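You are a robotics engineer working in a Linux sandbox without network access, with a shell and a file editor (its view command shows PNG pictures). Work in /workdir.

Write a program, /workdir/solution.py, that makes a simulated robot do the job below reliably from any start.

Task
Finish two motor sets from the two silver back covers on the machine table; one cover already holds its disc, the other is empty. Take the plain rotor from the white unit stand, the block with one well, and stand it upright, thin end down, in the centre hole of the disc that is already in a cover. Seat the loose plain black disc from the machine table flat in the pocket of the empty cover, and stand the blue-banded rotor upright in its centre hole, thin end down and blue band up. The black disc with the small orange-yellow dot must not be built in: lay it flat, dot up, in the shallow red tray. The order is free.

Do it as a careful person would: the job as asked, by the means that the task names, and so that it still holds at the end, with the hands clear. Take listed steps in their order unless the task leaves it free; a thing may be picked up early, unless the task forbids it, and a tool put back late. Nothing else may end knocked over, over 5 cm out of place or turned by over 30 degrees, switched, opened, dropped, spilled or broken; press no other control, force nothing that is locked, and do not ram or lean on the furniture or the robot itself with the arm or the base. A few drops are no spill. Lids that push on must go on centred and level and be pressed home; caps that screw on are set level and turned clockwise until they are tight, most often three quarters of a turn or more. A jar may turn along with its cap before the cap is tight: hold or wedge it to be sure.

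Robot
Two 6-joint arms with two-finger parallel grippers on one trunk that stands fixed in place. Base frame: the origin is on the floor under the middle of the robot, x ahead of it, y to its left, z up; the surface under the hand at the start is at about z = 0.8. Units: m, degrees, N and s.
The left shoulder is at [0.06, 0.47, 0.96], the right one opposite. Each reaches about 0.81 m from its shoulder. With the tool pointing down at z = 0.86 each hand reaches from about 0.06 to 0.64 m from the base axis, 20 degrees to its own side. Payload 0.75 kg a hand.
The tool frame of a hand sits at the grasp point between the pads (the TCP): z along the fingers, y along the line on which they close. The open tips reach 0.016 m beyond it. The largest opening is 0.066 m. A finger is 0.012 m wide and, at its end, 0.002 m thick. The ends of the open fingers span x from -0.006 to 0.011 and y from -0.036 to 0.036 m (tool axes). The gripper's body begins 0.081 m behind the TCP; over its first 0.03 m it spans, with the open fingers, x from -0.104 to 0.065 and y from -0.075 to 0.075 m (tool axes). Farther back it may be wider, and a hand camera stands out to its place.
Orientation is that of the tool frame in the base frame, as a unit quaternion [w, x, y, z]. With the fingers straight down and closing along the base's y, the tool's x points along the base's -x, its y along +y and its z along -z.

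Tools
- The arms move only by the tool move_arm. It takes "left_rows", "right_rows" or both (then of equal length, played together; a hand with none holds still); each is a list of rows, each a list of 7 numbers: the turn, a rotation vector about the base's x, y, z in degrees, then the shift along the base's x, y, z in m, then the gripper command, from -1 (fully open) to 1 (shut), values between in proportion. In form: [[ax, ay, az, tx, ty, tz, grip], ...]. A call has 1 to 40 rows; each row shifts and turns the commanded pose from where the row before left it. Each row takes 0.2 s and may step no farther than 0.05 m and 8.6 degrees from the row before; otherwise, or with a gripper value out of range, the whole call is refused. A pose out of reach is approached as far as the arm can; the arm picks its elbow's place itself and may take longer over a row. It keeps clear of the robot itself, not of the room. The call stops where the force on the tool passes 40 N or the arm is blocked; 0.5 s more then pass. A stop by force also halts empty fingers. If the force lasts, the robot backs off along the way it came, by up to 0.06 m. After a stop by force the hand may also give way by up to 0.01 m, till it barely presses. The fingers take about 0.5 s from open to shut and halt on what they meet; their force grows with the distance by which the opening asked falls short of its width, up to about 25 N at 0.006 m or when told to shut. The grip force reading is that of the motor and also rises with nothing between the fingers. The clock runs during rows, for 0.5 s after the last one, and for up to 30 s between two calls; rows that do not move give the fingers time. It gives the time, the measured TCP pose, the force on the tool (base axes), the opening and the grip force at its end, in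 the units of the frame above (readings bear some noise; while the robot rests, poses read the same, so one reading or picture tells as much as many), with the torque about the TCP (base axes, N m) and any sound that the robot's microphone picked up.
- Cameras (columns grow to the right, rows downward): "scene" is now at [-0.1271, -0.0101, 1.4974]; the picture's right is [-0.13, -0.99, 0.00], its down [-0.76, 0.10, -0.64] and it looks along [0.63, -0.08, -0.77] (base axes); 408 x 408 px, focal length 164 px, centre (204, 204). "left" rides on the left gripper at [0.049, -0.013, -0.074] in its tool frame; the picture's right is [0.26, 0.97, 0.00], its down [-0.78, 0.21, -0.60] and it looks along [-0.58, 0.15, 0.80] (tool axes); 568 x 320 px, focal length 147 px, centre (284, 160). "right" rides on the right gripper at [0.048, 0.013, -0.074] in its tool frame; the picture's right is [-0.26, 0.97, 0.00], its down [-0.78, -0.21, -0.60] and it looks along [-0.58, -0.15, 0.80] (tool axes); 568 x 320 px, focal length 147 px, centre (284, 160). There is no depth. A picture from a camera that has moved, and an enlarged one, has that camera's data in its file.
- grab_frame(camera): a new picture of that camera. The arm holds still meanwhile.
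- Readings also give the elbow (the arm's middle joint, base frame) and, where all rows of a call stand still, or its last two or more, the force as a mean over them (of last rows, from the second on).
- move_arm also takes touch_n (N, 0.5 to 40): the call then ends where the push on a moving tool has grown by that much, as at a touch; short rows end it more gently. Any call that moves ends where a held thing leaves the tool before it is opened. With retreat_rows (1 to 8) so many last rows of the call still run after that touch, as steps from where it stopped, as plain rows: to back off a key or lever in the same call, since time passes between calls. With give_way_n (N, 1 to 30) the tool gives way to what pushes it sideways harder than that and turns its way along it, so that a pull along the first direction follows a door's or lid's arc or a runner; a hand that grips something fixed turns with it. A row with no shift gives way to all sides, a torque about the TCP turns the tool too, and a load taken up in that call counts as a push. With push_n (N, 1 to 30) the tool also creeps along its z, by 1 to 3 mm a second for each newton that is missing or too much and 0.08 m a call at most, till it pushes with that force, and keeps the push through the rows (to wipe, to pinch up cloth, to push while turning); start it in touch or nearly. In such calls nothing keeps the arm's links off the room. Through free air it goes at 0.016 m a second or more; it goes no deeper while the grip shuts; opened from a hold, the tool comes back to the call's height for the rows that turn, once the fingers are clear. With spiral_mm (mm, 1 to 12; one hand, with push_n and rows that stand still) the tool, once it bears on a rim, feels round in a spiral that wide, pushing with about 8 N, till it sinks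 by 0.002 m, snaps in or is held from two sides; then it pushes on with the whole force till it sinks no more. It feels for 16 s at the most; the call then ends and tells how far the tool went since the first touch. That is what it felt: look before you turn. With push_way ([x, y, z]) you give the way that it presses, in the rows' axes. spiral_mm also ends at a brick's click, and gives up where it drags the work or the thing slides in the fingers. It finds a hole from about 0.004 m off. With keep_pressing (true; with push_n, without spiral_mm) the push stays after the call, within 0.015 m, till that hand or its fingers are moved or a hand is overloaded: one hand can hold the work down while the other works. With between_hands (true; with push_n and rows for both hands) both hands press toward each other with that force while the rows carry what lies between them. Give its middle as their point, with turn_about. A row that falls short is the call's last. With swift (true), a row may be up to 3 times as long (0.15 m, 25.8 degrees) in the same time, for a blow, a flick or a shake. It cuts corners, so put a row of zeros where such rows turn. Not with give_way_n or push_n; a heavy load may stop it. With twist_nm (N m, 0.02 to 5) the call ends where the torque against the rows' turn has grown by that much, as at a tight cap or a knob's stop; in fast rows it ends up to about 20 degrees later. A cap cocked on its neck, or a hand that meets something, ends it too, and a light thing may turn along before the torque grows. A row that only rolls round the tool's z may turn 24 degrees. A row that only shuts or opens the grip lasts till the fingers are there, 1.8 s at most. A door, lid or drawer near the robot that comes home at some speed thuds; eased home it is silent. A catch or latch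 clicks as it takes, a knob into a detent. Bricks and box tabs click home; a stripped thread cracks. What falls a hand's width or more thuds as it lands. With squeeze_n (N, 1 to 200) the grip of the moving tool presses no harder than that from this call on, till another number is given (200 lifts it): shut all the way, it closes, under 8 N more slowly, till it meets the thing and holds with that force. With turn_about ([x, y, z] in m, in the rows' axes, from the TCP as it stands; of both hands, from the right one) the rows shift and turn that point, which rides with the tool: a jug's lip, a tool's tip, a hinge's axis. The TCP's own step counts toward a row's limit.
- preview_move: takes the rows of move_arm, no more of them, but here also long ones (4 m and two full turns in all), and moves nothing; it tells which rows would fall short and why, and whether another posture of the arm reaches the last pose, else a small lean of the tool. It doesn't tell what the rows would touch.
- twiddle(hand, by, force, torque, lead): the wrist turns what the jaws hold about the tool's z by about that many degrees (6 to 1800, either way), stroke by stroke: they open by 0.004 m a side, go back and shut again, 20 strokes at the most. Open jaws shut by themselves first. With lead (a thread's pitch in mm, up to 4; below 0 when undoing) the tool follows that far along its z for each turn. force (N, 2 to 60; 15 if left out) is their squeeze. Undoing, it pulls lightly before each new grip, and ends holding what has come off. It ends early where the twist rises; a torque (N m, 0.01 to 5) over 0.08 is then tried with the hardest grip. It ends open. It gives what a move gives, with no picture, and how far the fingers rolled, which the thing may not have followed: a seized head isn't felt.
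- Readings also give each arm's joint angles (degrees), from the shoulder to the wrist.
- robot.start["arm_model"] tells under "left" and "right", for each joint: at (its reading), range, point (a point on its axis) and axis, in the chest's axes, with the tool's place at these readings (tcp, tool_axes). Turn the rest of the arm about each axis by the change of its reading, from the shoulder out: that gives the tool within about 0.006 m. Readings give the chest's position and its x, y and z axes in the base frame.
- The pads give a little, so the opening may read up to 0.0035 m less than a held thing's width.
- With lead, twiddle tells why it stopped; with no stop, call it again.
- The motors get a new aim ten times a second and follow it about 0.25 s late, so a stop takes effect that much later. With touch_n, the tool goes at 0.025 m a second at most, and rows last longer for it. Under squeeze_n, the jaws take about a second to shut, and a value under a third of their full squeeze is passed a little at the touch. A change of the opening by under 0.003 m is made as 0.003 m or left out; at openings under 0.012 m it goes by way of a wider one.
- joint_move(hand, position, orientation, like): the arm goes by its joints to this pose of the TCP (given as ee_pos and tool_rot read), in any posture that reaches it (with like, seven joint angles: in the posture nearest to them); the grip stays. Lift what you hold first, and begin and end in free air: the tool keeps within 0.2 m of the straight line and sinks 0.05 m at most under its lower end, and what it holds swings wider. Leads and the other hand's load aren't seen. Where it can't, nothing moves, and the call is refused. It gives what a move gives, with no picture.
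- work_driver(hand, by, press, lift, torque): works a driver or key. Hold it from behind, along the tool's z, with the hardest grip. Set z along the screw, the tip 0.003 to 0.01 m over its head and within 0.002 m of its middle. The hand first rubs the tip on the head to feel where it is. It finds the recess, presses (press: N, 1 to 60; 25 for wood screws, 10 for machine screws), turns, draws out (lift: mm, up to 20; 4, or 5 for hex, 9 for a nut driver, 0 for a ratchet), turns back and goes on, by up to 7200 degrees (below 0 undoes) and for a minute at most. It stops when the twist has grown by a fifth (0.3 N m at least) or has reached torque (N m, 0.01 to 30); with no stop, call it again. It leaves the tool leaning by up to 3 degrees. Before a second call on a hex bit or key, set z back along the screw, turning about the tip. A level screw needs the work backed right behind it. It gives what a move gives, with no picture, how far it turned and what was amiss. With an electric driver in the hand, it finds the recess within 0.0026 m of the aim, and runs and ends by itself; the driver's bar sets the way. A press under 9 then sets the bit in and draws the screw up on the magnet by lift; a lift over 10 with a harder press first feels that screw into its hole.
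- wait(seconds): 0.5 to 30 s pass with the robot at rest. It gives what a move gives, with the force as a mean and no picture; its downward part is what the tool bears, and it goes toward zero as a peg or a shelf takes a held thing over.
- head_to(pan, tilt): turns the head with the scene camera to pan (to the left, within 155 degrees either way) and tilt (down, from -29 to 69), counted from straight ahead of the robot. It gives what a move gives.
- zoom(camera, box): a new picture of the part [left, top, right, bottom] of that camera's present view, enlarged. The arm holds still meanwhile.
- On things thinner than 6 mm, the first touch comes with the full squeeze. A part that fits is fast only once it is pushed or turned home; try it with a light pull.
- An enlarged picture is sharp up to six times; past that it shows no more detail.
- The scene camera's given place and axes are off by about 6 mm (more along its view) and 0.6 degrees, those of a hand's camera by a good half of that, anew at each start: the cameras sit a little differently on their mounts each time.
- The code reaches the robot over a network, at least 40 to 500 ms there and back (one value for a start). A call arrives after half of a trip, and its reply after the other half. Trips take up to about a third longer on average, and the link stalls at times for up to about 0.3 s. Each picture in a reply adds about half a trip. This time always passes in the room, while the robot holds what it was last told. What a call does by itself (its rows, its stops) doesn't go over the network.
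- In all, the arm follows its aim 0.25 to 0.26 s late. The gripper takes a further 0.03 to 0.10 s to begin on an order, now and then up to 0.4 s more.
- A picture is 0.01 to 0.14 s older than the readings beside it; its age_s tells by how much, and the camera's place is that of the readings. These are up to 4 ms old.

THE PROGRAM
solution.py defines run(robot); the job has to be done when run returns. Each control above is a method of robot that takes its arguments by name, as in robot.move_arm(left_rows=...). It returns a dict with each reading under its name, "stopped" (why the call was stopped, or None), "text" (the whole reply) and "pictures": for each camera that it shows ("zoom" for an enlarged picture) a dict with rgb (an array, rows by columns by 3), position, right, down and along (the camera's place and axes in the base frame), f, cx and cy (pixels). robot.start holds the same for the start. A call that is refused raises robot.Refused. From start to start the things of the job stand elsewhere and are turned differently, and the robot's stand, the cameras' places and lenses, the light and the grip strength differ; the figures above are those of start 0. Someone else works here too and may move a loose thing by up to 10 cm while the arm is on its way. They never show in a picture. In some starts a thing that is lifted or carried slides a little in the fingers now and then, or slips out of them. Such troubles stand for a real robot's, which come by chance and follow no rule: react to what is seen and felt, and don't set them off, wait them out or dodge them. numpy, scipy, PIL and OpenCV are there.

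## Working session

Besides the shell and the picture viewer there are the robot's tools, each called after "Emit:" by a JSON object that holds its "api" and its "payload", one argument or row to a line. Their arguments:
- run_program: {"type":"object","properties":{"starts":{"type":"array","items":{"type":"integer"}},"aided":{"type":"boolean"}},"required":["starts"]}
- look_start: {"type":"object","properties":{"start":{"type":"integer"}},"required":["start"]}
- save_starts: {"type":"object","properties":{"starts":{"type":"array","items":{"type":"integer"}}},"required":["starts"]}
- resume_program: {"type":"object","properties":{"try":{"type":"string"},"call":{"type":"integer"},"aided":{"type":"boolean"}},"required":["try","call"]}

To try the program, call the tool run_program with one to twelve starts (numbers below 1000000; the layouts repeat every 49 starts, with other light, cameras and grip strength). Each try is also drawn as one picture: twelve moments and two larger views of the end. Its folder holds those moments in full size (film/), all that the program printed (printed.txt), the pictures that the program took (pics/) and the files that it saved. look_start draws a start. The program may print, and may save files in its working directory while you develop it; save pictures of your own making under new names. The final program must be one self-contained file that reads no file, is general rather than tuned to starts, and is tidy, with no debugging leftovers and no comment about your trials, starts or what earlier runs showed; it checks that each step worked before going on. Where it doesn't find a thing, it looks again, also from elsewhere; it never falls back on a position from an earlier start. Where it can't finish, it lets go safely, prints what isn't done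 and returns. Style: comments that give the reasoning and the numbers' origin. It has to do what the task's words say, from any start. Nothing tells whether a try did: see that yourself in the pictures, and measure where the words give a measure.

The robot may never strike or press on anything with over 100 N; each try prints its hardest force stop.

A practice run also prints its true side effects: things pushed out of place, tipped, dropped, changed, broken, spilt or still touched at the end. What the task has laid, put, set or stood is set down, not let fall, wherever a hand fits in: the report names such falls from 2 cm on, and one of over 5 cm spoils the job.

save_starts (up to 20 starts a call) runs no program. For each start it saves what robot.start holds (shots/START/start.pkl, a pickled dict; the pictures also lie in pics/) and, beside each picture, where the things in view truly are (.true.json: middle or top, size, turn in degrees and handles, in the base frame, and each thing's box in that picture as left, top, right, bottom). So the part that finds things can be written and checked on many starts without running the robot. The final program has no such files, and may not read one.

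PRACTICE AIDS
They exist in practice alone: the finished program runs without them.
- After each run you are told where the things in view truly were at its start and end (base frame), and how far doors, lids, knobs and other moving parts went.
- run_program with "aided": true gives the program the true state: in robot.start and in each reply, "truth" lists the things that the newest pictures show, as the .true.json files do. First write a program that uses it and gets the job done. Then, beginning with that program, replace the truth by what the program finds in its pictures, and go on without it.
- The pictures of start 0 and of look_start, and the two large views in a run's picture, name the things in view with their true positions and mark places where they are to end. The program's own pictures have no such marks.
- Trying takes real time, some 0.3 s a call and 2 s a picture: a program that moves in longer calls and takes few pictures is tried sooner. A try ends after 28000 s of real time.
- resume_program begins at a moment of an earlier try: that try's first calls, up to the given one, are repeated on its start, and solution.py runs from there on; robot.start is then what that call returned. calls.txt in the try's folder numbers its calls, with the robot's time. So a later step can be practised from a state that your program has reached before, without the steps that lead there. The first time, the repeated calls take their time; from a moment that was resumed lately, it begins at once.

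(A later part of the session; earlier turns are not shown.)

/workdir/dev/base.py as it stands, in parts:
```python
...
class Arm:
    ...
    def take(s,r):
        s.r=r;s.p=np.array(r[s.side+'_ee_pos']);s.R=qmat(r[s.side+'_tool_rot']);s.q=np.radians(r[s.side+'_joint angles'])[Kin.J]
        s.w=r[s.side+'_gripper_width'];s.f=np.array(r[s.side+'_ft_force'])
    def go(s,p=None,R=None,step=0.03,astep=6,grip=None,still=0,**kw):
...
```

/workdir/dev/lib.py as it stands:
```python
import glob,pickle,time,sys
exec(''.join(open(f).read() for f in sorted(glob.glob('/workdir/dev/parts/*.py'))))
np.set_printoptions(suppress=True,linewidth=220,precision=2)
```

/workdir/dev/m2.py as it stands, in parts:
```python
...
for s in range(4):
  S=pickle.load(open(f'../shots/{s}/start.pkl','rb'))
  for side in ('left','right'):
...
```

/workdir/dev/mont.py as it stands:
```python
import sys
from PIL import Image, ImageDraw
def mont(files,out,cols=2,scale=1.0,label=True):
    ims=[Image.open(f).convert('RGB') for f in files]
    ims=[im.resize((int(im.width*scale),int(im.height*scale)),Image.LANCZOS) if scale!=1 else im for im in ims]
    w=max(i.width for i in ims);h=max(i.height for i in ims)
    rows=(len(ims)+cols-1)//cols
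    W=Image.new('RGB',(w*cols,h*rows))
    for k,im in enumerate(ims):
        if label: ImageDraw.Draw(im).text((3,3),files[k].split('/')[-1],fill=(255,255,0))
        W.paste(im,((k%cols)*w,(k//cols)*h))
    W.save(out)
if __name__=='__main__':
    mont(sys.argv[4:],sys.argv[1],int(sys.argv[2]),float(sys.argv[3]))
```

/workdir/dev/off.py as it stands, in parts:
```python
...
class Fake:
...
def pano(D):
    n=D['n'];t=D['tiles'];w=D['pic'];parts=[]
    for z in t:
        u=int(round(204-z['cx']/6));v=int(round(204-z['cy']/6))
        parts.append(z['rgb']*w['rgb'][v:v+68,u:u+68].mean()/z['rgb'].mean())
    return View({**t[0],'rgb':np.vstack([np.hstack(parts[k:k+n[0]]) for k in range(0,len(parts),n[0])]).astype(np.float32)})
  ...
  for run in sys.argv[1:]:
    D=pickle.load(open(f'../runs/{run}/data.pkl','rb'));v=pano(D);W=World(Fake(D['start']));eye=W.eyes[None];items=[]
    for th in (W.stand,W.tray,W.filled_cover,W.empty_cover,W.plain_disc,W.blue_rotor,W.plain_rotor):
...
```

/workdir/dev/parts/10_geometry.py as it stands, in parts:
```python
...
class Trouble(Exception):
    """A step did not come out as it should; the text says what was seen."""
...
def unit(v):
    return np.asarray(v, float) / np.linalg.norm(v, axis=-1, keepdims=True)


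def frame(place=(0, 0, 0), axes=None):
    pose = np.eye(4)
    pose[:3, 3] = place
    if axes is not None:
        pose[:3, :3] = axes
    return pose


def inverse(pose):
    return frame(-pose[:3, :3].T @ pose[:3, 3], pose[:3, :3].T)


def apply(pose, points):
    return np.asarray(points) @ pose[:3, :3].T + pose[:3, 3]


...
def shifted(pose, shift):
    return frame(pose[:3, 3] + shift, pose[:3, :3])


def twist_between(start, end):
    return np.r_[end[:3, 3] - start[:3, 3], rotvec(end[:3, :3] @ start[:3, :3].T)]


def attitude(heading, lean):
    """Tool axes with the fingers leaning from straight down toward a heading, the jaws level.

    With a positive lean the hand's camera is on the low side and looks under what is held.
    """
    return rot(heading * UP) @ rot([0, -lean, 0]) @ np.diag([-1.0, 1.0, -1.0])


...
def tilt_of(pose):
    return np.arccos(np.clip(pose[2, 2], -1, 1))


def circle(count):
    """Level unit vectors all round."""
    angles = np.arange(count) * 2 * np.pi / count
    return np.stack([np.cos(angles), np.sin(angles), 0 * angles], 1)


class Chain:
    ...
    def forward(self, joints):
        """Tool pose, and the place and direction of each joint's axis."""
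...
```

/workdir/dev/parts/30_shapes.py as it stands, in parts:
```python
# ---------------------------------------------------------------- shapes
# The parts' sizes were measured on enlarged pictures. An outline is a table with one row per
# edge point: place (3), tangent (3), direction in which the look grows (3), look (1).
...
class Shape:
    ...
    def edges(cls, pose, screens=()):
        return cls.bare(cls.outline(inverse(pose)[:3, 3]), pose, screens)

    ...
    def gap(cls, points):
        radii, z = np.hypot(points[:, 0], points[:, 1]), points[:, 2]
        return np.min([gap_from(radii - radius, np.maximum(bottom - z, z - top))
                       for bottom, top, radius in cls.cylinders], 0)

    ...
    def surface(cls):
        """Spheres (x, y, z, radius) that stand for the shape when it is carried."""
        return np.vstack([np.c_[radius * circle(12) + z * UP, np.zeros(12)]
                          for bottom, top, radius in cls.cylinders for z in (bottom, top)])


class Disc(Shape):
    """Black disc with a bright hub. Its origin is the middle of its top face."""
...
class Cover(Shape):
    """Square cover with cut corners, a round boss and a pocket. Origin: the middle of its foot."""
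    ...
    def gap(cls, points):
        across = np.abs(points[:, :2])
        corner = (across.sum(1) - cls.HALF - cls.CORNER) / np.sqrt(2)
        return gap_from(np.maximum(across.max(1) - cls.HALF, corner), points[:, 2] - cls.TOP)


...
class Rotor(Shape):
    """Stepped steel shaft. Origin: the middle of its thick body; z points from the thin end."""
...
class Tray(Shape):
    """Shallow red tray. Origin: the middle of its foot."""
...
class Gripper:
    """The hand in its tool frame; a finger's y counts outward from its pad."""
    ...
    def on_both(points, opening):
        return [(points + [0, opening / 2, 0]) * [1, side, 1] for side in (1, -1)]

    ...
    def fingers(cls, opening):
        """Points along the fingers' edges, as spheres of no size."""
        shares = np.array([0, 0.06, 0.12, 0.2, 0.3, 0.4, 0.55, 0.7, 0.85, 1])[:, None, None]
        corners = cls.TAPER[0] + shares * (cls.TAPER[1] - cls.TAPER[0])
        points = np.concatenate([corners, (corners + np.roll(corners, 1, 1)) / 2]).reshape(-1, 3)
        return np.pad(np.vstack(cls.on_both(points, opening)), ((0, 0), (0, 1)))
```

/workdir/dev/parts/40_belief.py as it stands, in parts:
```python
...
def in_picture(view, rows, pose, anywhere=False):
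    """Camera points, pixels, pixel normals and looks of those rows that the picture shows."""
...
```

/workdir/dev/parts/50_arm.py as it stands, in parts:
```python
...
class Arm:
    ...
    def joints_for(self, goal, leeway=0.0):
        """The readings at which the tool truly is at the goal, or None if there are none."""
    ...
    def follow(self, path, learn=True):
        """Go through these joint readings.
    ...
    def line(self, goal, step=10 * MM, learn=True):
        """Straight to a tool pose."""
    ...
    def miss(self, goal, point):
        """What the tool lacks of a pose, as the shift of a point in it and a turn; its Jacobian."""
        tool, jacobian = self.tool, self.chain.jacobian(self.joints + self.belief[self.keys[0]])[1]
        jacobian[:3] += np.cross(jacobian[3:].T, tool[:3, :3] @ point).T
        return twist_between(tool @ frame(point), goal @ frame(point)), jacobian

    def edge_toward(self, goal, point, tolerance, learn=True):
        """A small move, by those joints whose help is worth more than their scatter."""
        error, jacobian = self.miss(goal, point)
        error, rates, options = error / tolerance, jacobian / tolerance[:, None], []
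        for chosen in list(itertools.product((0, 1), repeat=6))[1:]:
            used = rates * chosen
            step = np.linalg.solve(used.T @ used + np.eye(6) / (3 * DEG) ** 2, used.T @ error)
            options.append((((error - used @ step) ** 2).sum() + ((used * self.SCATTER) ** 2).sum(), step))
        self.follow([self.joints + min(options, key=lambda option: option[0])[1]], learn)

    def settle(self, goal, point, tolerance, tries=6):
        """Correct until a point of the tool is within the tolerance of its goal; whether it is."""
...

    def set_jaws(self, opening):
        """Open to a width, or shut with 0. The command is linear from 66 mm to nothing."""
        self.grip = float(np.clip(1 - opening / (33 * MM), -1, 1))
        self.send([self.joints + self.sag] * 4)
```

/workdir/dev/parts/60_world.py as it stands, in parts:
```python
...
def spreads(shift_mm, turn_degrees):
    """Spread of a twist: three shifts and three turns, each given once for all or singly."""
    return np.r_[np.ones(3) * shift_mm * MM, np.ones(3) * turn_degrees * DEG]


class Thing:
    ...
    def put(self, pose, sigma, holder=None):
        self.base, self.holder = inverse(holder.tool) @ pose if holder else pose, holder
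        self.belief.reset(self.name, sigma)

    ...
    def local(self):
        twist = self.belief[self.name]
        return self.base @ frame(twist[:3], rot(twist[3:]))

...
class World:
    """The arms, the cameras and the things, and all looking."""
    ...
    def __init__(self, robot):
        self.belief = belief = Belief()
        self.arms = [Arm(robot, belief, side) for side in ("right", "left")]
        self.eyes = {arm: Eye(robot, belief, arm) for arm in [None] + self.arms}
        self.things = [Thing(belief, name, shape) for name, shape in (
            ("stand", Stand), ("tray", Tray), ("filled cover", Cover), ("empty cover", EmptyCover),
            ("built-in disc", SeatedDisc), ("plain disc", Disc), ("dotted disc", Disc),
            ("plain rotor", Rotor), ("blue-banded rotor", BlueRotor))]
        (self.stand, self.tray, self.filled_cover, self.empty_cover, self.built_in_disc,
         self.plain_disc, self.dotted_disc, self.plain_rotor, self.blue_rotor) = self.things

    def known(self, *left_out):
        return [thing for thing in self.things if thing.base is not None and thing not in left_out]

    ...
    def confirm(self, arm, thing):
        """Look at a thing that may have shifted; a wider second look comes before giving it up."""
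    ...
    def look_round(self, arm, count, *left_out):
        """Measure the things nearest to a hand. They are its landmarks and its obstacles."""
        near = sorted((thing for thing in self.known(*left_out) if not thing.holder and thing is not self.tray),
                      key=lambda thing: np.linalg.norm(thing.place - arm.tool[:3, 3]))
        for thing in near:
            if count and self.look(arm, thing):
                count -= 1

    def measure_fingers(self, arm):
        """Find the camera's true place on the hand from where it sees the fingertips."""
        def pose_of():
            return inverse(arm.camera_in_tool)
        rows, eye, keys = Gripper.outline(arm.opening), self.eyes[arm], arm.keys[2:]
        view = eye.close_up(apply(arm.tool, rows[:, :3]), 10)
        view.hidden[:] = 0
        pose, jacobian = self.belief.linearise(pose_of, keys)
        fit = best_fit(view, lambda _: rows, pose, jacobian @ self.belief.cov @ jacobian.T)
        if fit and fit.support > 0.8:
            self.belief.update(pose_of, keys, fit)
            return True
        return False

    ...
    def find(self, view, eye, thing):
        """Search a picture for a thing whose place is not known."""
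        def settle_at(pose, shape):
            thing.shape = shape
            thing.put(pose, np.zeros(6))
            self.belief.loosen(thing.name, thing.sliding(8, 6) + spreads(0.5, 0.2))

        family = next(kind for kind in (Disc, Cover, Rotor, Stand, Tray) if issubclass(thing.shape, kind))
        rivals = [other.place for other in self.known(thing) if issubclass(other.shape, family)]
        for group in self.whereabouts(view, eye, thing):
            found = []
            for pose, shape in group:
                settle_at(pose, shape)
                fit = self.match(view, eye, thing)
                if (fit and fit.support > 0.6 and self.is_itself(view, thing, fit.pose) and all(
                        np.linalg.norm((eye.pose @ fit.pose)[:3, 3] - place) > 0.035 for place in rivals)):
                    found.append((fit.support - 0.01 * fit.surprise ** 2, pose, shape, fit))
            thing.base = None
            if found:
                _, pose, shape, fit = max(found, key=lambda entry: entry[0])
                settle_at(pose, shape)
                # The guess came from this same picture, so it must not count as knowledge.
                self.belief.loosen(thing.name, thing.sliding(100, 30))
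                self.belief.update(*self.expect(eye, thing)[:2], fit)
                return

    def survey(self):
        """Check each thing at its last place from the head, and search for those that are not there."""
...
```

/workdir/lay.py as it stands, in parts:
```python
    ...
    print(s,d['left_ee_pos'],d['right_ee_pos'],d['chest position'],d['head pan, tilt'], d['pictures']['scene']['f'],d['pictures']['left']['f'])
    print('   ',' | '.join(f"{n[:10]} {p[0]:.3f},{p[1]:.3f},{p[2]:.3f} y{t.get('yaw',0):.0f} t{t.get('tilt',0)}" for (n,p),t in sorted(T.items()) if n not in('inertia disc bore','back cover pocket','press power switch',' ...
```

View /tmp/a.png

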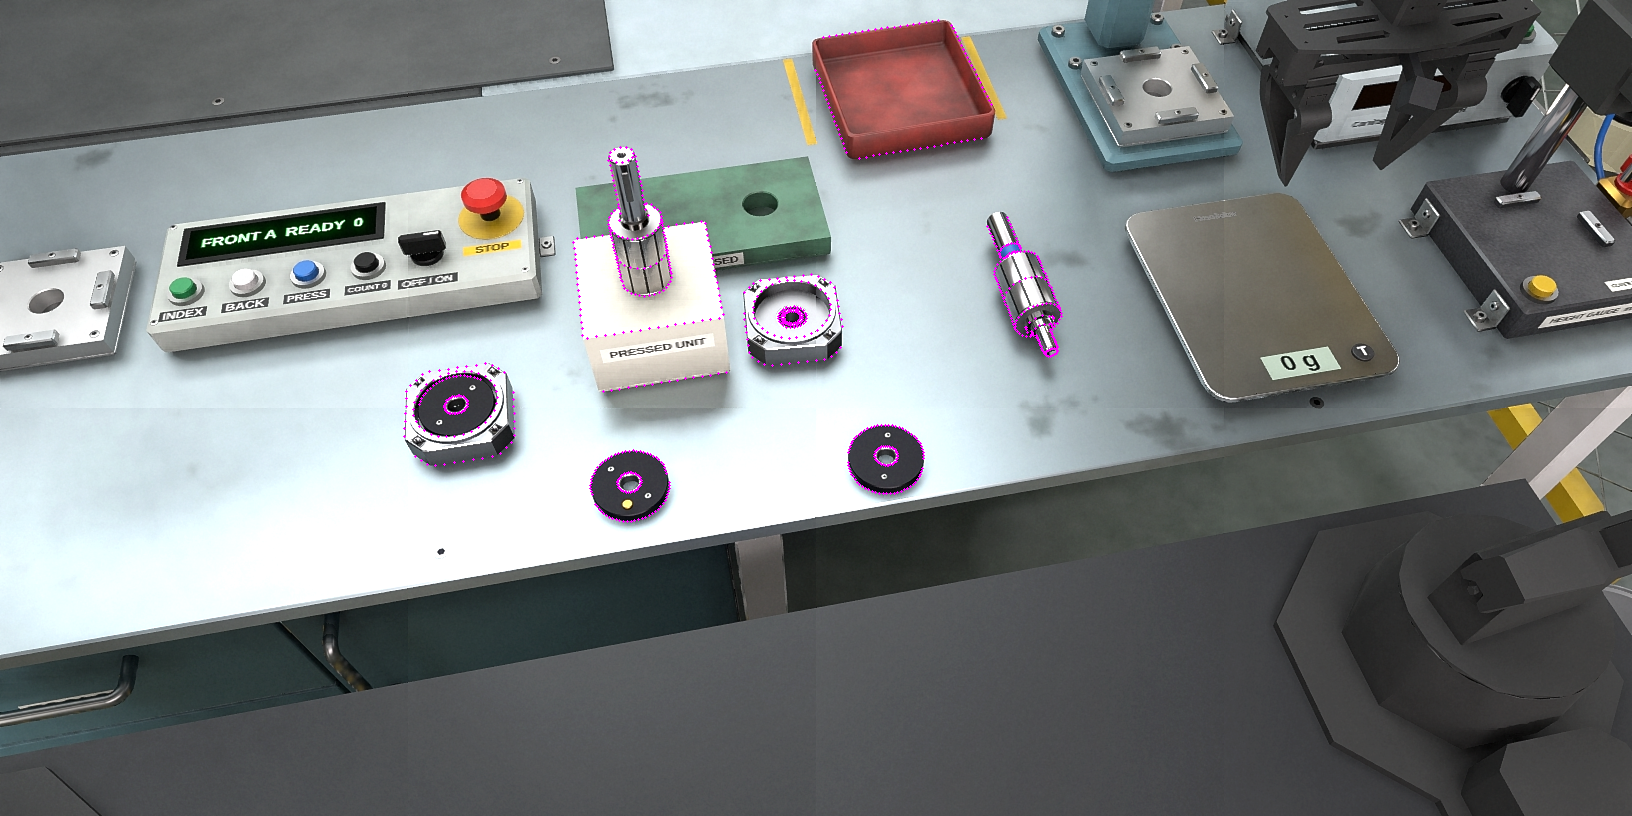

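```bash
cd /workdir/dev; sed -i 's/fit and fit.support > 0.6 and self.is_itself/fit and self.is_itself/' parts/60_world.py
cat > parts/70_plans.py <<'E'
# ---------------------------------------------------------------- choosing grips and ways

HEADINGS = [rot(angle * DEG * UP) for angle in range(0, 360, 15)]
RIM_BELOW_TIPS = 2.5 * MM   # a gripped disc stands out this far below the fingertips


def is_disc(thing):
    return issubclass(thing.shape, Disc)


def is_lying(thing, pose):
    return not is_disc(thing) and abs(pose[2, 2]) < 0.5


def opening_for(thing):
    """Discs need the whole opening; a rotor gets 7 mm a side, which fits between neighbours."""
    return 66 * MM if is_disc(thing) else 2 * Rotor.RADIUS + 14 * MM


def grips_of(thing):
    """Tool poses in a thing's frame, the jaws along its y, each with a penalty in mm of room."""
    grips = []
    if is_disc(thing):
        for lean in (5, 15, 25, 35, 45):    # leaning reaches farther, but holds less of the rim
            axes = attitude(0, lean * DEG)
            lowest = axes @ [Gripper.TIP_X[1], 0, Gripper.TIP]
            contact = axes @ [(1.2 + lean / 15) * MM, 0, Gripper.TIP]
            place = -contact[0], 0, RIM_BELOW_TIPS - Disc.THICKNESS - lowest[2]
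            grips.append((frame(place, axes), 0.15 * abs(lean - 12)))
        return grips
    # A rotor is held at its centre of mass, 5 mm up the body. At about 50 degrees of lean the
    # camera sees the foot and the hole, and the hand's body clears the rotor's top.
    for lean in (40, 45, 50, 55, 60, 65, 75, 90, 110):
        axes = attitude(0, lean * DEG)
        grips.append((frame(5 * MM * UP - axes @ [0, 0, 3 * MM], axes), 0.1 * abs(lean - 50)))
    return grips


def way_out(thing, pose, tool):
    """The shift that takes the open fingers just clear of a thing."""
    if is_disc(thing):
        return 15 * MM * UP
    return 42 * MM * UP if is_lying(thing, pose) else -52 * MM * tool[:3, 2]


class Berth:
    """Where a thing is to be set down: poses whose places count from an anchor, if there is one."""

    def __init__(self, anchor, poses, touching=(), rise=35 * MM):
        self.anchor, self.poses, self.touching, self.rise = anchor, poses, touching, rise

    def pose(self, choice, height=0.0):
        return shifted(choice, (self.anchor.place if self.anchor else 0) + height * UP)


class Planner:
    """Picks hands, grips and ways by the room that they leave."""

    AMPLE, LEAST = 15 * MM, -2 * MM     # a neighbour that is nudged by 2 mm comes to no harm

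    def __init__(self, world):
        self.world = world

    def room(self, arm, joints, opening, load=None, touching=(), floor=0.0):
        """The least gap between the arm and the things. load is (thing, its pose in the tool).

        Fingers and load may touch the things named. Unknown things on the table (racks, a scale)
        are flat, so a floor above the table keeps the arm off them.
        """
        tool, (_, axis_points, _) = arm.tool_at(joints), arm.chain.forward(joints)
        shares = np.linspace(0, 1, 7)[:, None]
        links = np.vstack([axis_points[2] + shares * (axis_points[4] - axis_points[2]),
                           apply(tool, np.outer([-0.15, -0.18], UP))])
        body = np.vstack([np.c_[apply(tool, Gripper.BODY[:, :3]), Gripper.BODY[:, 3]],
                          np.c_[links, np.full(len(links), 42 * MM)]])
        hand = Gripper.fingers(opening)
        if load:
            hand = np.vstack([hand, apply(load[1], load[0].shape.surface())])
        hand = apply(tool, hand)
        gaps = [(body[:, 2] - body[:, 3]).min() - TABLE_Z - 22 * MM, hand[:, 2].min() - floor]
        for thing in self.world.known(load and load[0]):
            into = inverse(thing.pose)
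            gaps.append((thing.shape.gap(apply(into, body[:, :3])) - body[:, 3]).min())
            if thing not in touching and np.linalg.norm(thing.place - tool[:3, 3]) < 0.3:
                gaps.append(thing.shape.gap(apply(into, hand)).min())
        return min(gaps)

    def merit(self, arm, thing, pose, grip, rise, touching, taking):
        """Room at a grip on a thing in this pose (mm), less the strain of the posture."""
        tool = pose @ grip
        out = way_out(thing, pose, tool)
        postures = [arm.joints_for(shifted(tool, shift)) for shift in (0, out, rise * UP)]
        if any(joints is None for joints in postures):
            return -np.inf
        load = None if taking else (thing, inverse(grip))
        room = self.room(arm, postures[0], opening_for(thing), load, (thing, *touching))
        if room < self.LEAST:
            return -np.inf
        _, _, elbow, roll, bend, spin = np.abs(postures[0]) / DEG
        strain = 6 * max(0, 2 - elbow / 24) + 8 * max(0, 1.8 - bend / 20) + roll / 35 + spin / 180
        return min(room, self.AMPLE) / MM - strain

    def best_stance(self, arm, thing, grip):
        """The turn about the thing's own axis from which it is best taken: (merit, turn)."""
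        pose = thing.pose
        turns = [np.eye(3)] if is_lying(thing, pose) else HEADINGS
        return max(((self.merit(arm, thing, pose @ frame(axes=turn), grip, 45 * MM, (), True), frame(axes=turn))
                    for turn in turns), key=lambda option: option[0])

    def best_choice(self, arm, thing, grip, berth):
        """The pose of a berth that is best reached with a grip: (merit, pose)."""
        return max(((self.merit(arm, thing, berth.pose(choice), grip, berth.rise, berth.touching, False), choice)
                    for choice in berth.poses), key=lambda option: option[0])

    def transfer(self, thing, berth):
        """The best (merit, arm, grip, stance) to bring a thing to a berth in one go."""
        options = [(-np.inf, None, None, None)]
        for arm, (grip, penalty) in itertools.product(self.world.arms, grips_of(thing)):
            taking, stance = self.best_stance(arm, thing, grip)
            if taking > -np.inf:
                setting = self.best_choice(arm, thing, grip, berth)[0]
                options.append((0.7 * min(taking, setting) + 0.15 * (taking + setting) - penalty, arm, grip, stance))
        return max(options, key=lambda option: option[0])

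    def travel(self, arm, goal):
        """Go by the joints, raising the shoulder at either end no more than the way needs."""
        start, end = arm.joints, arm.joints_for(goal, 10 * DEG)
        if end is None:
            raise Trouble(f"the {arm.side} arm does not reach")
        load = (arm.held, arm.held.local) if arm.held else None

        def room(joints):
            return self.room(arm, joints, arm.opening, load, floor=TABLE_Z + 10 * MM)

        ends = np.array([arm.tool[:3, 3], goal[:3, 3]])
        at_ends = np.array([room(start), room(end)])
        shoulder, best = np.eye(6)[1] * DEG, (-np.inf, None)
        for first, last in sorted(itertools.product((0, 3, 6, 10, 15, 22, 30), repeat=2), key=sum):
            corners, path, spare = [start, start - first * shoulder, end - last * shoulder, end], [], np.inf
            for a, b in zip(corners, corners[1:]):      # rows of 4 degrees a joint, 2 at the arm's root
                count = int(np.ceil(np.abs((b - a) / [2, 2, 2.5, 4, 4, 5]).max() / DEG))
                path += [a + (b - a) * (k + 1) / count for k in range(count)]
            for joints in path:     # 25 mm to spare, or less close to an end that has less
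                away = np.linalg.norm(ends - arm.tool_at(joints)[:3, 3], axis=1)
                spare = min(spare, room(joints) - min(25 * MM, *(at_ends + 0.25 * away - 3 * MM)))
                if spare < best[0]:
                    break
            best = max(best, (spare, path), key=lambda option: option[0])
            if spare >= 0:
                break
        if best[0] < -15 * MM:
            raise Trouble(f"the {arm.side} arm has no clear way")
        arm.follow(best[1])


E
python3 - <<'E'
s=open('/workdir/dev/parts/30_shapes.py').read()
s=s.replace('''        """Spheres (x, y, z, radius) that stand for the shape when it is carried."""
        return np.vstack([np.c_[radius * circle(12) + z * UP, np.zeros(12)]
                          for bottom, top, radius in cls.cylinders for z in (bottom, top)])''','''        """Points that stand for the shape when it is carried."""
        return np.vstack([radius * circle(12) + z * UP for *ends, radius in cls.cylinders for z in ends])''')
s=s.replace('"""Points along the fingers\' edges, as spheres of no size."""','"""Points along the fingers\' edges."""').replace("return np.pad(np.vstack(cls.on_both(points, opening)), ((0, 0), (0, 1)))","return np.vstack(cls.on_both(points, opening))")
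open('/workdir/dev/parts/30_shapes.py','w').write(s)
E
cat > parts/80_job.py <<'E'
# ---------------------------------------------------------------- the job

class Job:
    """Takes, carries and sets down; every step is checked with a camera before the next."""

    def __init__(self, robot):
        self.world = world = World(robot)
        self.planner = Planner(world)
        self.steps = [(world.plain_rotor, world.built_in_disc), (world.dotted_disc, world.tray),
                      (world.plain_disc, world.empty_cover), (world.blue_rotor, world.plain_disc)]

    def cover_of(self, disc):
        return self.world.filled_cover if disc is self.world.built_in_disc else self.world.empty_cover

    def is_done(self, thing, anchor):
        if thing.base is None or anchor.base is None or thing.holder:
            return False
        pose = inverse(anchor.pose) @ thing.pose
        if anchor is self.world.tray:
            return (np.abs(pose[:2, 3]) < Tray.HALF - Disc.RADIUS).all() and tilt_of(pose) < 4 * DEG
        if is_disc(thing):
            return np.linalg.norm((pose - Cover.seat)[:3, 3]) < 3.5 * MM and tilt_of(pose) < 4 * DEG
        foot = apply(pose, Rotor.FOOT * UP)
        return np.hypot(*foot[:2]) < 4 * MM and foot[2] < -15 * MM and tilt_of(pose) < 6 * DEG

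    def berth_at(self, thing, anchor):
        if anchor is self.world.tray:
            places = apply(frame(axes=anchor.pose[:3, :3]), [(x * MM, y * MM, Tray.FLOOR + Disc.THICKNESS)
                                                             for x in (-22, 0, 22) for y in (-22, 0, 22)])
            return Berth(anchor, [frame(place, turn) for place in places for turn in HEADINGS], rise=50 * MM)
        if is_disc(thing):      # the pocket has no room for fingers, so they come to rest on its rim
            place, touching = (Cover.TOP - RIM_BELOW_TIPS + Disc.THICKNESS) * UP, (anchor,)
            return Berth(anchor, [frame(place, turn) for turn in HEADINGS], touching)
        place, touching = -(Cover.seat[2, 3] + Rotor.FOOT) * UP, (anchor, self.cover_of(anchor))
        return Berth(anchor, [frame(place, turn) for turn in HEADINGS], touching, rise=45 * MM)

    def park(self, arm):
        """Beside the work, where the head sees past the arm."""
        place = 0.33, np.sign(arm.chain.shoulder[1]) * 0.44, 1.04
        if np.linalg.norm(arm.tool[:3, 3] - place) > 0.03:
            self.planner.travel(arm, frame(place, attitude(0, 0)))

    def take(self, arm, thing, grip, stance):
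        world = self.world

        def grasp(share=0.0, more=0.0):
            tool = thing.pose @ stance @ grip
            out = way_out(thing, thing.pose, tool)
            return shifted(tool, share * out + more * unit(out))

        arm.set_jaws(opening_for(thing))
        far = next(grasp(1, more) for more in (0.05, 0.025, 0) if arm.joints_for(grasp(1, more)) is not None)
        self.planner.travel(arm, far)
        world.confirm(arm, thing)
        world.look_round(arm, 2, thing)
        arm.line(grasp(1))
        world.confirm(arm, thing)
        arm.settle(grasp(1), np.zeros(3), spreads((1.5, 1.5, 3), 1.5))
        arm.line(grasp(0, 2 * MM), step=5 * MM)
        world.confirm(arm, thing)
        arm.settle(grasp(), np.zeros(3), spreads((1.2, 1.2, 0.8) if is_disc(thing) else 2, 1.5))
        thing.put(thing.pose @ stance, spreads((1, 0.5, 1), (1.5, 2, 0)), arm)
        thing.base[1, 3] = 0        # the jaws centre it
        arm.held = thing
        arm.set_jaws(0)
        self.check_hold(arm)
        arm.line(shifted(arm.tool, (55 if not is_disc(thing) else 35) * MM * UP), step=5 * MM)
        self.check_hold(arm)

    def check_hold(self, arm):
        thing = arm.held
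        if abs(arm.opening - (2 * thing.shape.RADIUS - 1.5 * MM)) > 4 * MM:
            thing.base = thing.holder = arm.held = None
            raise Trouble(f"the {thing.name} is not in the fingers, which read {arm.opening / MM:.0f} mm")
        self.world.confirm(arm, thing)

    def set_down(self, arm, berth):
        world, thing, anchor = self.world, arm.held, berth.anchor
        merit, choice = self.planner.best_choice(arm, thing, inverse(thing.local), berth)
        if merit == -np.inf:
            raise Trouble(f"the {arm.side} hand cannot set the {thing.name} down there")

        def tool_at(height):
            return berth.pose(choice, height) @ inverse(thing.local)

        def look():
            self.check_hold(arm)
            world.confirm(arm, anchor)

        self.planner.travel(arm, tool_at(berth.rise))
        look()
        world.look_round(arm, 2, anchor)
        if not is_disc(thing):
            self.insert(arm, tool_at, look)
        else:
            arm.line(tool_at(10 * MM))
            look()
            arm.settle(tool_at(6 * MM), thing.local[:3, 3], spreads((0.8, 0.8, 2), 1.5))
            arm.edge_toward(tool_at(-2 * MM), thing.local[:3, 3], spreads((0.6, 0.6, 1.5), 2), learn=False)
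        self.let_go(arm)
        if is_disc(thing) and anchor is world.empty_cover:
            thing.shape = SeatedDisc
            thing.put(anchor.pose @ Cover.seat, spreads((1.5, 1.5, 2), (3, 3, 0)))
            anchor.shape = Cover
            world.confirm(arm, anchor)
        world.confirm(arm, thing)

    def insert(self, arm, tool_at, look):
        depth = Cover.seat[2, 3]
        rotor = arm.held

        def foot():
            return apply(rotor.local, Rotor.FOOT * UP)

        def height():
            return -arm.miss(tool_at(depth), foot())[0][2]

        for _ in range(6):
            arm.line(tool_at(depth + 6 * MM))
            look()
            arm.settle(tool_at(depth + 3 * MM), foot(), spreads((0.6, 0.6, 1.5), 1.5))
            arm.edge_toward(tool_at(depth - 6 * MM), foot(), spreads((0.5, 0.5, 2), 2), learn=False)
            if height() < -3 * MM:
                break
        else:
            raise Trouble("the rotor does not go in")
        for _ in range(3):
            arm.line(tool_at(-3 * MM), step=3 * MM, learn=False)
            if height() < -depth + 3 * MM:
                break

    def let_go(self, arm):
        thing = arm.held
        pose = thing.pose
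        arm.set_jaws(opening_for(thing))
        thing.put(pose, spreads(2, (2, 2, 0)))
        arm.held = None
        out = way_out(thing, pose, arm.tool)
        arm.line(shifted(arm.tool, out + (30 * MM * UP if is_disc(thing) else 0)), step=5 * MM)

    def run(self):
        world = self.world
        for arm in world.arms:
            self.park(arm)
        world.survey()
        for arm in world.arms:
            world.measure_fingers(arm)
            world.look_round(arm, 4)
        for thing, anchor in self.steps:
            berth = self.berth_at(thing, anchor)
            merit, arm, grip, stance = self.planner.transfer(thing, berth)
            print(thing.name, merit, arm and arm.side)
            if arm:
                for other in world.arms:
                    if other is not arm:
                        self.park(other)
                self.take(arm, thing, grip, stance)
                self.set_down(arm, berth)
            print("done", self.is_done(thing, anchor))


def run(robot):
    Job(robot).run()
E
cat > hooks.py <<'E'


# ================================================================ development only
import pickle, time, traceback, os
np.set_printoptions(suppress=True, linewidth=220, precision=1)
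_LOG = None; _STATE = dict(truth=[], clock=0, n=0, calls=0); _U = np.repeat([MM, DEG], 3)
def _log(*a): print('%6.1f c%-3d' % (_STATE['clock'], _STATE['calls']), *a, file=_LOG, flush=True)
_NAMES = {'stand': 'white unit stand', 'tray': 'red reject tray', 'filled cover': 'back cover', 'empty cover': 'back cover', 'built-in disc': 'inertia disc',
          'plain disc': 'inertia disc', 'dotted disc': 'test disc', 'plain rotor': 'rotor', 'blue-banded rotor': 'blue banded rotor'}
_OFF = {'stand': .034, 'tray': .015, 'filled cover': .012, 'empty cover': .012, 'built-in disc': -.0045, 'plain disc': -.0045, 'dotted disc': -.0032, 'plain rotor': .013, 'blue-banded rotor': .013}
def _err(thing):
    c = apply(thing.pose, _OFF[thing.name] * UP)
    T = [x for x in _STATE['truth'] if x['name'] == _NAMES[thing.name] and 'centre' in x]
    if not T: return 'at %s tilt %.1f' % (c * 1e3, tilt_of(thing.pose) / DEG)
    k = min(T, key=lambda x: np.linalg.norm(x['centre'] - c))
    return 'err %s tilt %.1f/%s true %s' % ((c - k['centre']) * 1e3, tilt_of(thing.pose) / DEG, k.get('tilt'), k['centre'])
class _Robot:
    def __init__(s, r): s.r = r; s.start = r.start; s.Refused = r.Refused
    def __getattr__(s, name):
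        def call(**kw):
            r = getattr(s.r, name)(**kw); _STATE['calls'] += 1
            if 'truth' in r and r.get('pictures'): _STATE['truth'] = r['truth']
            _STATE['clock'] = r.get('clock', _STATE['clock']); _STATE['last'] = r
            return r
        return call
_best_fit = best_fit
def best_fit(view, outline_at, pose, spread):
    f = _best_fit(view, outline_at, pose, spread); _STATE['fit'] = (f, outline_at, pose, spread); return f
_measure = World.measure
def _m(self, view, eye, thing):
    t = time.process_time(); r = _measure(self, view, eye, thing); f, outline_at, pose, spread = _STATE['fit']; _STATE['n'] += 1
    _log('  v%03d' % _STATE['n'], eye.name, thing.name, 'HELD' if thing.holder else '', 'ok' if r else 'FAIL', 'f%d' % view.f,
         f and 'sup %.2f n %d sur %.1f' % (f.support, f.count, f.surprise), _err(thing), '%.1fs' % (time.process_time() - t))
    if eye.arm:
        im = np.clip(view.rgb, 0, 255).astype(np.uint8).copy()
        for P, c in ((pose, (0, 255, 0)), (f and f.pose, (255, 0, 0))):
            if P is not None:
                for p in in_picture(view, outline_at(P), P)[1]: im[int(round(p[1])), int(round(p[0]))] = c
        cv2.imwrite('v%03d.png' % _STATE['n'], im[:, :, ::-1])
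    if eye.arm or _STATE.get('saved') is not view or not r:
        _STATE['saved'] = view
        pickle.dump(dict(rgb=cv2.imencode('.png', np.clip(view.rgb, 0, 255).astype(np.uint8))[1], f=view.f, centre=view.centre, hidden=np.packbits(view.hidden), pose=pose, spread=spread, shape=thing.shape.__name__, name=thing.name, held=bool(thing.holder),
                     screens=self.screens(thing), fit=f and f.pose, ok=bool(r), eye=eye.name, read_pose=view.read_pose, truth=_STATE['truth'], joints=eye.arm and eye.arm.joints), open('v%03d.pkl' % _STATE['n'], 'wb'))
    return r
World.measure = _m
def _wrap(cls, name, after=None, before=None):
    old = getattr(cls, name)
    def new(self, *a, **k):
        if before: _log(before(self, *a, **k))
        r = old(self, *a, **k)
        if after: _log(after(self, r, *a, **k))
        return r
    setattr(cls, name, new)
_wrap(World, 'find', lambda s, r, v, e, t: 'find %s %s' % (t.name, 'MISSING' if t.base is None else '%s %s' % (t.shape.__name__, _err(t))))
_wrap(World, 'measure_fingers', lambda s, r, a: 'fingers %s %s sup %.2f %s' % (a.side, r, _STATE['fit'][0].support if _STATE['fit'][0] else 0, s.belief[a.keys[2]] / _U))
_wrap(Arm, 'line', lambda s, r, g, *a, **k: ' line %s miss %s' % (s.side, twist_between(g, s.tool) / _U))
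_wrap(Arm, 'edge_toward', lambda s, r, g, p, *a, **k: ' edge miss %s F %s' % (-s.miss(g, p)[0] / _U, _STATE['last'][s.side + '_ft_force']))
_wrap(Arm, 'set_jaws', lambda s, r, o: ' jaws %.0f -> %.1f' % (o / MM, s.opening / MM))
_wrap(Planner, 'travel', lambda s, r, a, g: ' travel %s to %s miss %s q %s zero %s' % (a.side, g[:3, 3] * 1e3, twist_between(g, a.tool) / _U, a.joints / DEG, a.belief[a.keys[0]] / DEG))
_wrap(Job, 'take', lambda s, r, a, t, g, st: 'taken; grip error %s' % (twist_between(g, inverse(t.local)) / _U), lambda s, a, t, g, st: 'TAKE %s %s lean %.0f' % (t.name, a.side, np.arccos(-g[2, 2]) / DEG))
_wrap(Job, 'set_down', None, lambda s, a, b: 'SET %s' % a.held.name)
_print = print
def print(*a, **k):
    _print(*a, **k)
    if 'file' not in k: _log('PRINT', *a)
_run = run
def run(robot):
    global _LOG
    _LOG = open('log.txt', 'w'); t = time.time(); pickle.dump(robot.start, open('start.pkl', 'wb'))
    try: _run(_Robot(robot))
    except Exception: _log(traceback.format_exc()); _print('CRASH', traceback.format_exc().splitlines()[-1])
    _log('END real %.0f cpu %.0f' % (time.time() - t, time.process_time()))
E
cat > build.sh <<'E'
#!/bin/bash
cd /workdir/dev; if [ "$1" = final ]; then cat parts/*.py > ../solution.py; else cat parts/*.py hooks.py $1 > ../solution.py; fi; python3 -m py_compile ../solution.py
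E
chmod +x build.sh; ./build.sh
cat > t9.py <<'E'
from off import *
for run in sys.argv[1:]:
    D=pickle.load(open(f'../runs/{run}/data.pkl','rb'));v=pano(D);J=Job(Fake(D['start']));W=J.world;eye=W.eyes[None]
    eye.panorama=lambda p:v
    W.survey()
    for th,an in J.steps:
        if th is W.blue_rotor: an.put(W.empty_cover.pose@Cover.seat,np.zeros(6))
        t=time.time();b=J.berth_at(th,an);m,arm,g,st=J.planner.transfer(th,b)
        if not arm: print(th.name,'none');continue
        c=J.planner.best_choice(arm,th,g,b)[1]
        print(th.name,'%.1f'%m,arm.side,'lean %.0f'%(np.arccos(-g[2,2])/DEG),arm.joints_for(th.pose@st@g)/DEG,arm.joints_for(b.pose(c)@g)/DEG,'%.1f'%(time.time()-t))
E
python3 t9.py 009_start1 010_start2 010_start9
```

```text
plain rotor 13.0 left lean 50 [ 61.38  52.53  49.25 -51.63  72.89  91.12] [ 54.13  48.8   62.78 -37.48 102.35 132.37] 0.9
dotted disc 9.5 right lean 35 [ 74.79  57.8   49.01 -36.21  76.12  99.52] [ 20.7   60.9   42.23 -16.68  44.91  29.14] 0.9
plain disc 13.7 right lean 15 [ 58.3   20.68 113.06 -20.02  40.01  72.96] [42.06 36.37 79.86  1.03 48.83 -3.56] 0.7
blue-banded rotor 12.5 right lean 55 [18.26 48.27 67.24 10.41 98.01 16.46] [  24.8    48.79   65.71   55.9    80.23 -113.18] 0.3
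plain rotor 13.1 left lean 50 [ 52.65  42.68  67.91 -50.36  37.75  70.24] [  19.52   50.27   59.89   43.94   95.07 -121.76] 0.8
dotted disc 10.4 right lean 35 [ 64.94  48.16  68.17 -31.74  38.09  55.24] [ 12.68  58.9   46.22 -11.02  41.11  18.75] 0.8
plain disc 14.1 right lean 15 [ 50.84  24.74 105.88  -9.16  35.71  27.8 ] [36.01 34.1  84.02 -2.1  47.02  7.19] 0.8
blue-banded rotor 12.5 right lean 55 [ 16.44  59.49  44.99  10.03 109.15  17.01] [  17.77   50.37   62.6    53.37   86.36 -115.67] 0.3
plain rotor 13.0 left lean 50 [  27.42   46.88   59.95   50.89   80.06 -103.62] [  20.38   45.64   68.94   27.69  107.53 -146.54] 1.0
dotted disc 7.9 right lean 35 [ 71.37  44.05  76.31 -37.69  38.24  66.97] [23.33 60.73 42.6  -7.08 42.21 12.04] 0.9
plain disc 13.9 right lean 5 [ 49.16  17.41 117.26  -0.52  40.39   4.63] [45.83 42.16 68.01 -0.06 64.86  0.79] 0.8
blue-banded rotor 12.6 right lean 55 [ 25.11  53.09  57.75  13.91 101.47  22.96] [ 62.69  56.87  49.74 -51.48  94.31 113.67] 0.3
```

```bash
cd /workdir/dev; python3 - <<'E'
s=open('parts/70_plans.py').read()
s=s.replace("""+ roll / 35 + spin / 180
""","""+ roll / 35 + spin / 60
        strain += 10 * max(0, -tool[0, 2])      # the machine's controls lie beyond the parts
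""")
open('parts/70_plans.py','w').write(s)
E
./build.sh
```

```text
(no output)
```

Emit:
{"api": "run_program", "payload": {
  "starts": [1],
  "aided": true
}}

```text
start 1: the program ran to its end; ended at 67 s after 38 calls; force stops 1, the hardest at 40 N; side effects: rotor is still touched; picture: runs/011_start1/film.png
truly, at the start (base frame, m): rotor middle [0.477, 0.015, 0.912], turned -90.0 degrees; inertia disc bore top [0.415, 0.18, 0.798], turned -102.0 degrees; inertia disc middle [0.308, -0.147, 0.804], turned 114.0 degrees; back cover pocket top [0.461, -0.1, 0.813], turned 173.0 degrees; blue banded rotor middle [0.455, -0.302, 0.82], turned -90.0 degrees; inertia disc bore top [0.308, -0.147, 0.785], turned -63.0 degrees; test disc middle [0.323, 0.053, 0.806], turned 171.0 degrees; red reject tray top [0.742, -0.263, 0.803], turned 2.0 degrees; bench scale middle [0.41, -0.5, 0.809], turned -90.0 degrees; back cover middle [0.461, -0.1, 0.812], turned 175.0 degrees; arbor press ram middle [0.66, -0.5, 1.123], slid to 0.0 (shut 0.0, open 0.039); bench scale tare button middle [0.324, -0.555, 0.819], slid to -0.0 (shut 0.0, open 0.002); top drawer middle [0.436, 0.576, 0.637], slid to 0.0 (shut 0.0, open 0.34); white unit stand middle [0.477, 0.015, 0.834], turned -90.0 degrees; arbor press lever middle [0.666, -0.545, 1.228], turned to -0.0 degrees (shut 0.0, open 90.0); green rack middle [0.595, -0.04, 0.811], turned -90.0 degrees
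truly, at the end (base frame, m): rotor middle [0.474, 0.021, 0.919], turned -91.0 degrees; inertia disc bore top [0.415, 0.18, 0.798], turned -102.0 degrees; inertia disc middle [0.308, -0.147, 0.804], turned 114.0 degrees; back cover pocket top [0.461, -0.1, 0.813], turned 173.0 degrees; blue banded rotor middle [0.455, -0.302, 0.82], turned -90.0 degrees; inertia disc bore top [0.308, -0.147, 0.785], turned -63.0 degrees; test disc middle [0.323, 0.053, 0.806], turned 171.0 degrees; red reject tray top [0.742, -0.263, 0.803], turned 2.0 degrees; white unit stand middle [0.476, 0.016, 0.834], turned -90.0 degrees; back cover middle [0.461, -0.1, 0.812], turned 175.0 degrees; green rack middle [0.595, -0.04, 0.811], turned -90.0 degrees; inertia disc middle [0.415, 0.18, 0.817], turned -90.0 degrees; back cover middle [0.415, 0.18, 0.812], turned -90.0 degrees; press power switch middle [0.576, 0.2, 0.844], turned to 90.0 degrees (shut 0.0, open 90.0); bench scale tare button middle [0.324, -0.555, 0.819], slid to -0.0 (shut 0.0, open 0.002); bench scale middle [0.41, -0.5, 0.809], turned -90.0 degrees
truly, parts that move: arbor press ram slides from 0 (shut) to 39 (open) mm: 0 at the start, 0 to 0 on the way, 0 at the end; bench scale tare button slides from 0 (shut) to 2 (open) mm: -0 at the start, -0 to -0 on the way, -0 at the end; top drawer slides from 0 (shut) to 340 (open) mm: 0 at the start, 0 to 0 on the way, 0 at the end; arbor press lever turns from 0 (shut) to 90 (open) degrees: -0 at the start, -0 to -0 on the way, -0 at the end; gauge measure button slides from 0 (shut) to 4 (open) mm: -0 at the start, -0 to -0 on the way, -0 at the end; gauge probe slides from 0 (shut) to 60 (open) mm: -0 at the start, -0 to -0 on the way, -0 at the end; press power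 switch turns from 0 (shut) to 90 (open) degrees: 90 at the start, 90 to 90 on the way, 90 at the end; index button slides from 0 (shut) to 4 (open) mm: -0 at the start, -0 to -0 on the way, -0 at the end
plain rotor 11.672991020104167 left
CRASH <run_path>.Trouble: the left arm stopped: stopped in row 4 (left hand): the force on the tool passed its limit at 40 N (the readings are from after the stop); the commanded pose is now the measured one
```

```bash
cd /workdir/runs; cat $(ls -d */ | tail -1)log.txt | sed 's/  */ /g; s/\[ /[/g' | cut -c1-200
```

```text
 3.5 c1 travel right to [330. -440. 1040.] miss [0.2 -0.2 1. 0.4 -0.1 0.1] q [6. -16.4 110.9 0.4 85.4 5.9] zero [0. 0. 0. 0. 0. 0.]
 8.7 c2 travel left to [330. 440. 1040.] miss [0.5 0.5 2.3 0.5 -0.2 0.1] q [6.6 -16.4 110.7 -0.5 85.6 6.7] zero [0. 0. 0. 0. 0. 0.]
 8.7 c11 find stand Stand at [478.9 13.6 834. ] tilt 0.1
 8.7 c11 find tray Tray at [747.2 -262.2 815. ] tilt 0.1
 8.7 c11 find filled cover Cover err [4.5 2.6 -0. ] tilt 0.0/0 true [0.415, 0.18, 0.812]
 8.7 c11 find empty cover EmptyCover err [49.9 -278.4 0. ] tilt 0.0/0 true [0.415, 0.18, 0.812]
 8.7 c11 find built-in disc SeatedDisc err [3.7 1.6 0.5] tilt 0.0/0 true [0.415, 0.18, 0.817]
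 8.7 c11 find plain disc Disc err [3.9 0.9 0.6] tilt 0.0/0 true [0.308, -0.147, 0.804]
 8.7 c11 find dotted disc Disc err [4. -0.1 -0.1] tilt 0.0/0 true [0.323, 0.053, 0.806]
 8.7 c11 find plain rotor Rotor err [4.7 -0.1 -0.1] tilt 0.1/0 true [0.477, 0.015, 0.912]
 8.7 c11 find blue-banded rotor BlueRotor err [4.2 -0.6 -0.1] tilt 90.0/90 true [0.455, -0.302, 0.82]
 8.7 c12 fingers right True sup 0.98 [-5.3 1.2 1.9 0. 0.1 0. ]
 8.7 c13 v001 right blue-banded rotor FAIL f344 sup 0.64 n 61 sur 1.2 err [4.2 -0.6 -0.1] tilt 90.0/90 true [0.455, -0.302, 0.82] 0.2s
 8.7 c14 v002 right plain disc ok f168 sup 1.00 n 71 sur 0.8 err [5. -0.3 0.6] tilt 0.0/0 true [0.308, -0.147, 0.804] 0.6s
 8.7 c15 v003 right empty cover ok f643 sup 0.80 n 99 sur 1.2 err [49.6 -278.7 0. ] tilt 0.0/0 true [0.415, 0.18, 0.812] 0.1s
 8.7 c16 v004 right stand FAIL f662 sup 0.57 n 21 sur 0.9 at [481.4 16.2 834. ] tilt 0.1 0.1s
 8.7 c17 fingers left True sup 1.00 [-3.4 -0.5 -3.6 -0. 0.1 -0.1]
 8.7 c18 v005 left built-in disc ok f243 sup 1.00 n 61 sur 2.6 err [-4.7 9.6 0.5] tilt 0.1/0 true [0.415, 0.18, 0.817] 0.6s
 8.7 c19 v006 left filled cover FAIL f720 sup 0.43 n 31 sur 4.0 err [-4.5 9.5 -0.1] tilt 0.1/0 true [0.415, 0.18, 0.812] 0.1s
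 8.7 c20 v007 left dotted disc FAIL f396 None err [-3.5 8.4 -0.1] tilt 0.0/0 true [0.323, 0.053, 0.806] 0.2s
 8.7 c21 v008 left plain rotor FAIL f450 sup 0.24 n 12 sur 0.6 err [-2.2 10.2 -0.1] tilt 0.1/0 true [0.477, 0.015, 0.912] 0.2s
 8.7 c22 v009 left stand ok f508 sup 0.60 n 37 sur 5.0 at [476.6 20. 833.6] tilt 0.1 0.1s
 8.7 c22 PRINT plain rotor 11.672991020104167 left
 8.7 c22 TAKE plain rotor left lean 50
 40.0 c23 jaws 54 -> 54.0
 45.7 c24 travel left to [474.6 100.1 971.4] miss [-0.5 3.7 -8.1 -0. 1.5 0.6] q [28.2 25.2 84.4 51.4 57.4 -88.4] zero [-0.9 1. 1. 4. -2. -0.1]
 45.7 c25 v010 left plain rotor ok f247 sup 0.64 n 79 sur 3.9 err [2. 1.2 -0.3] tilt 0.1/0 true [0.477, 0.015, 0.912] 0.3s
 45.7 c26 v011 left stand ok f442 sup 1.00 n 56 sur 2.8 err [2.3 1.5 -0.4] tilt 0.1/0 true [0.477, 0.015, 0.834] 0.1s
 45.7 c27 v012 left plain disc ok f614 sup 0.92 n 96 sur 2.7 err [0.9 -0.4 0.4] tilt 0.1/0 true [0.308, -0.147, 0.804] 0.2s
 50.5 c28 line left miss [-0.8 -0.6 -3.6 0.1 0.1 0. ]
 50.5 c29 v013 left plain rotor ok f205 sup 0.66 n 76 sur 0.8 err [2. 0.2 0.1] tilt 0.1/0 true [0.477, 0.015, 0.912] 0.2s
 52.8 c30 edge miss [0.1 0.8 -0. -0.4 -0.3 0. ] F [3.2, -2.5, -0.9]
 56.4 c31 line left miss [1.9 -1.2 1. -0.4 -0. 0.2]
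 56.4 c32 v014 left plain rotor ok f147 sup 0.59 n 60 sur 2.2 err [2.2 -0.6 0.1] tilt 0.1/0 true [0.477, 0.015, 0.912] 0.2s
 58.6 c33 edge miss [-1.8 0.2 -1.1 -0.2 -0.2 1.1] F [-2.4, 2.2, -2.4]
 60.2 c34 jaws 0 -> 39.4
 60.2 c35 v015 left plain rotor HELD ok f173 sup 0.69 n 51 sur 1.8 err [2.6 -1.5 0.6] tilt 3.8/0 true [0.476, 0.015, 0.912] 0.2s
 64.7 c36 line left miss [-0.6 3.2 -46.7 3.1 3.1 0.2]
 64.7 c37 v016 left plain rotor HELD ok f184 sup 0.61 n 46 sur 2.8 err [3.4 -3. -2.4] tilt 4.6/5 true [0.475, 0.02, 0.921] 0.1s
 64.7 c37 taken; grip error [-1.1 -0.7 0.5 1.6 1.7 1.1]
 64.7 c37 SET plain rotor
 67.0 c38 Traceback (most recent call last):
 File "solution.py", line 1492, in run
 try: _run(_Robot(robot))
 ~~~~^^^^^^^^^^^^^^^
 File "solution.py", line 1422, in run
 Job(robot).run()
 ~~~~~~~~~~~~~~^^
 File "solution.py", line 1417, in run
 self.set_down(arm, berth)
 ~~~~~~~~~~~~~^^^^^^^^^^^^
 File "solution.py", line 1472, in new
 r = old(self, *a, **k)
 File "solution.py", line 1349, in set_down
 self.planner.travel(arm, tool_at(berth.rise))
 ~~~~~~~~~~~~~~~~~~~^^^^^^^^^^^^^^^^^^^^^^^^^^
 File "solution.py", line 1472, in new
 r = old(self, *a, **k)
 File "solution.py", line 1257, in travel
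 arm.follow(best[1])
 ~~~~~~~~~~^^^^^^^^^
 File "solution.py", line 782, in follow
 self.send(self.sag + np.vstack([path[0] + 0.8 * way[0] * self.play, aims, aims[-1], path[-1]]))
 ~~~~~~~~~^^^^^^^^^^^^^^^^^^^^^^^^^^^^^^^^^^^^^^^^^^^^^^^^^^^^^^^^^^^^^^^^^^^^^^^^^^^^^^^^^^^^^^
 File "solution.py", line 771, in send
 raise Trouble(f"the {self.side} arm stopped: {reply['stopped']}")
<run_path>.Trouble: the left arm stopped: stopped in row 4 (left hand): the force on the tool passed its limit at 40 N (the readings are from after the stop); the commanded pose is now the measured on

 67.0 c38 END real 88 cpu 24
```

```bash
cd /workdir/runs/011_start1; wc -l ../../dev/parts/*; python3 ../../dev/mont.py /tmp/a.png 3 1 v001.png v004.png v005.png v006.png v007.png v010.png v013.png v014.png v015.png v016.png; ls film
```

```text
  152 ../../dev/parts/10_geometry.py
  122 ../../dev/parts/20_pictures.py
  268 ../../dev/parts/30_shapes.py
  145 ../../dev/parts/40_belief.py
  144 ../../dev/parts/50_arm.py
  272 ../../dev/parts/60_world.py
  156 ../../dev/parts/70_plans.py
  163 ../../dev/parts/80_job.py
 1422 total
00_0s.png
01_9s.png
02_9s.png
03_9s.png
04_30s.png
05_36s.png
06_46s.png
07_51s.png
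08_56s.png
09_56s.png
10_65s.png
11_67s.png
```

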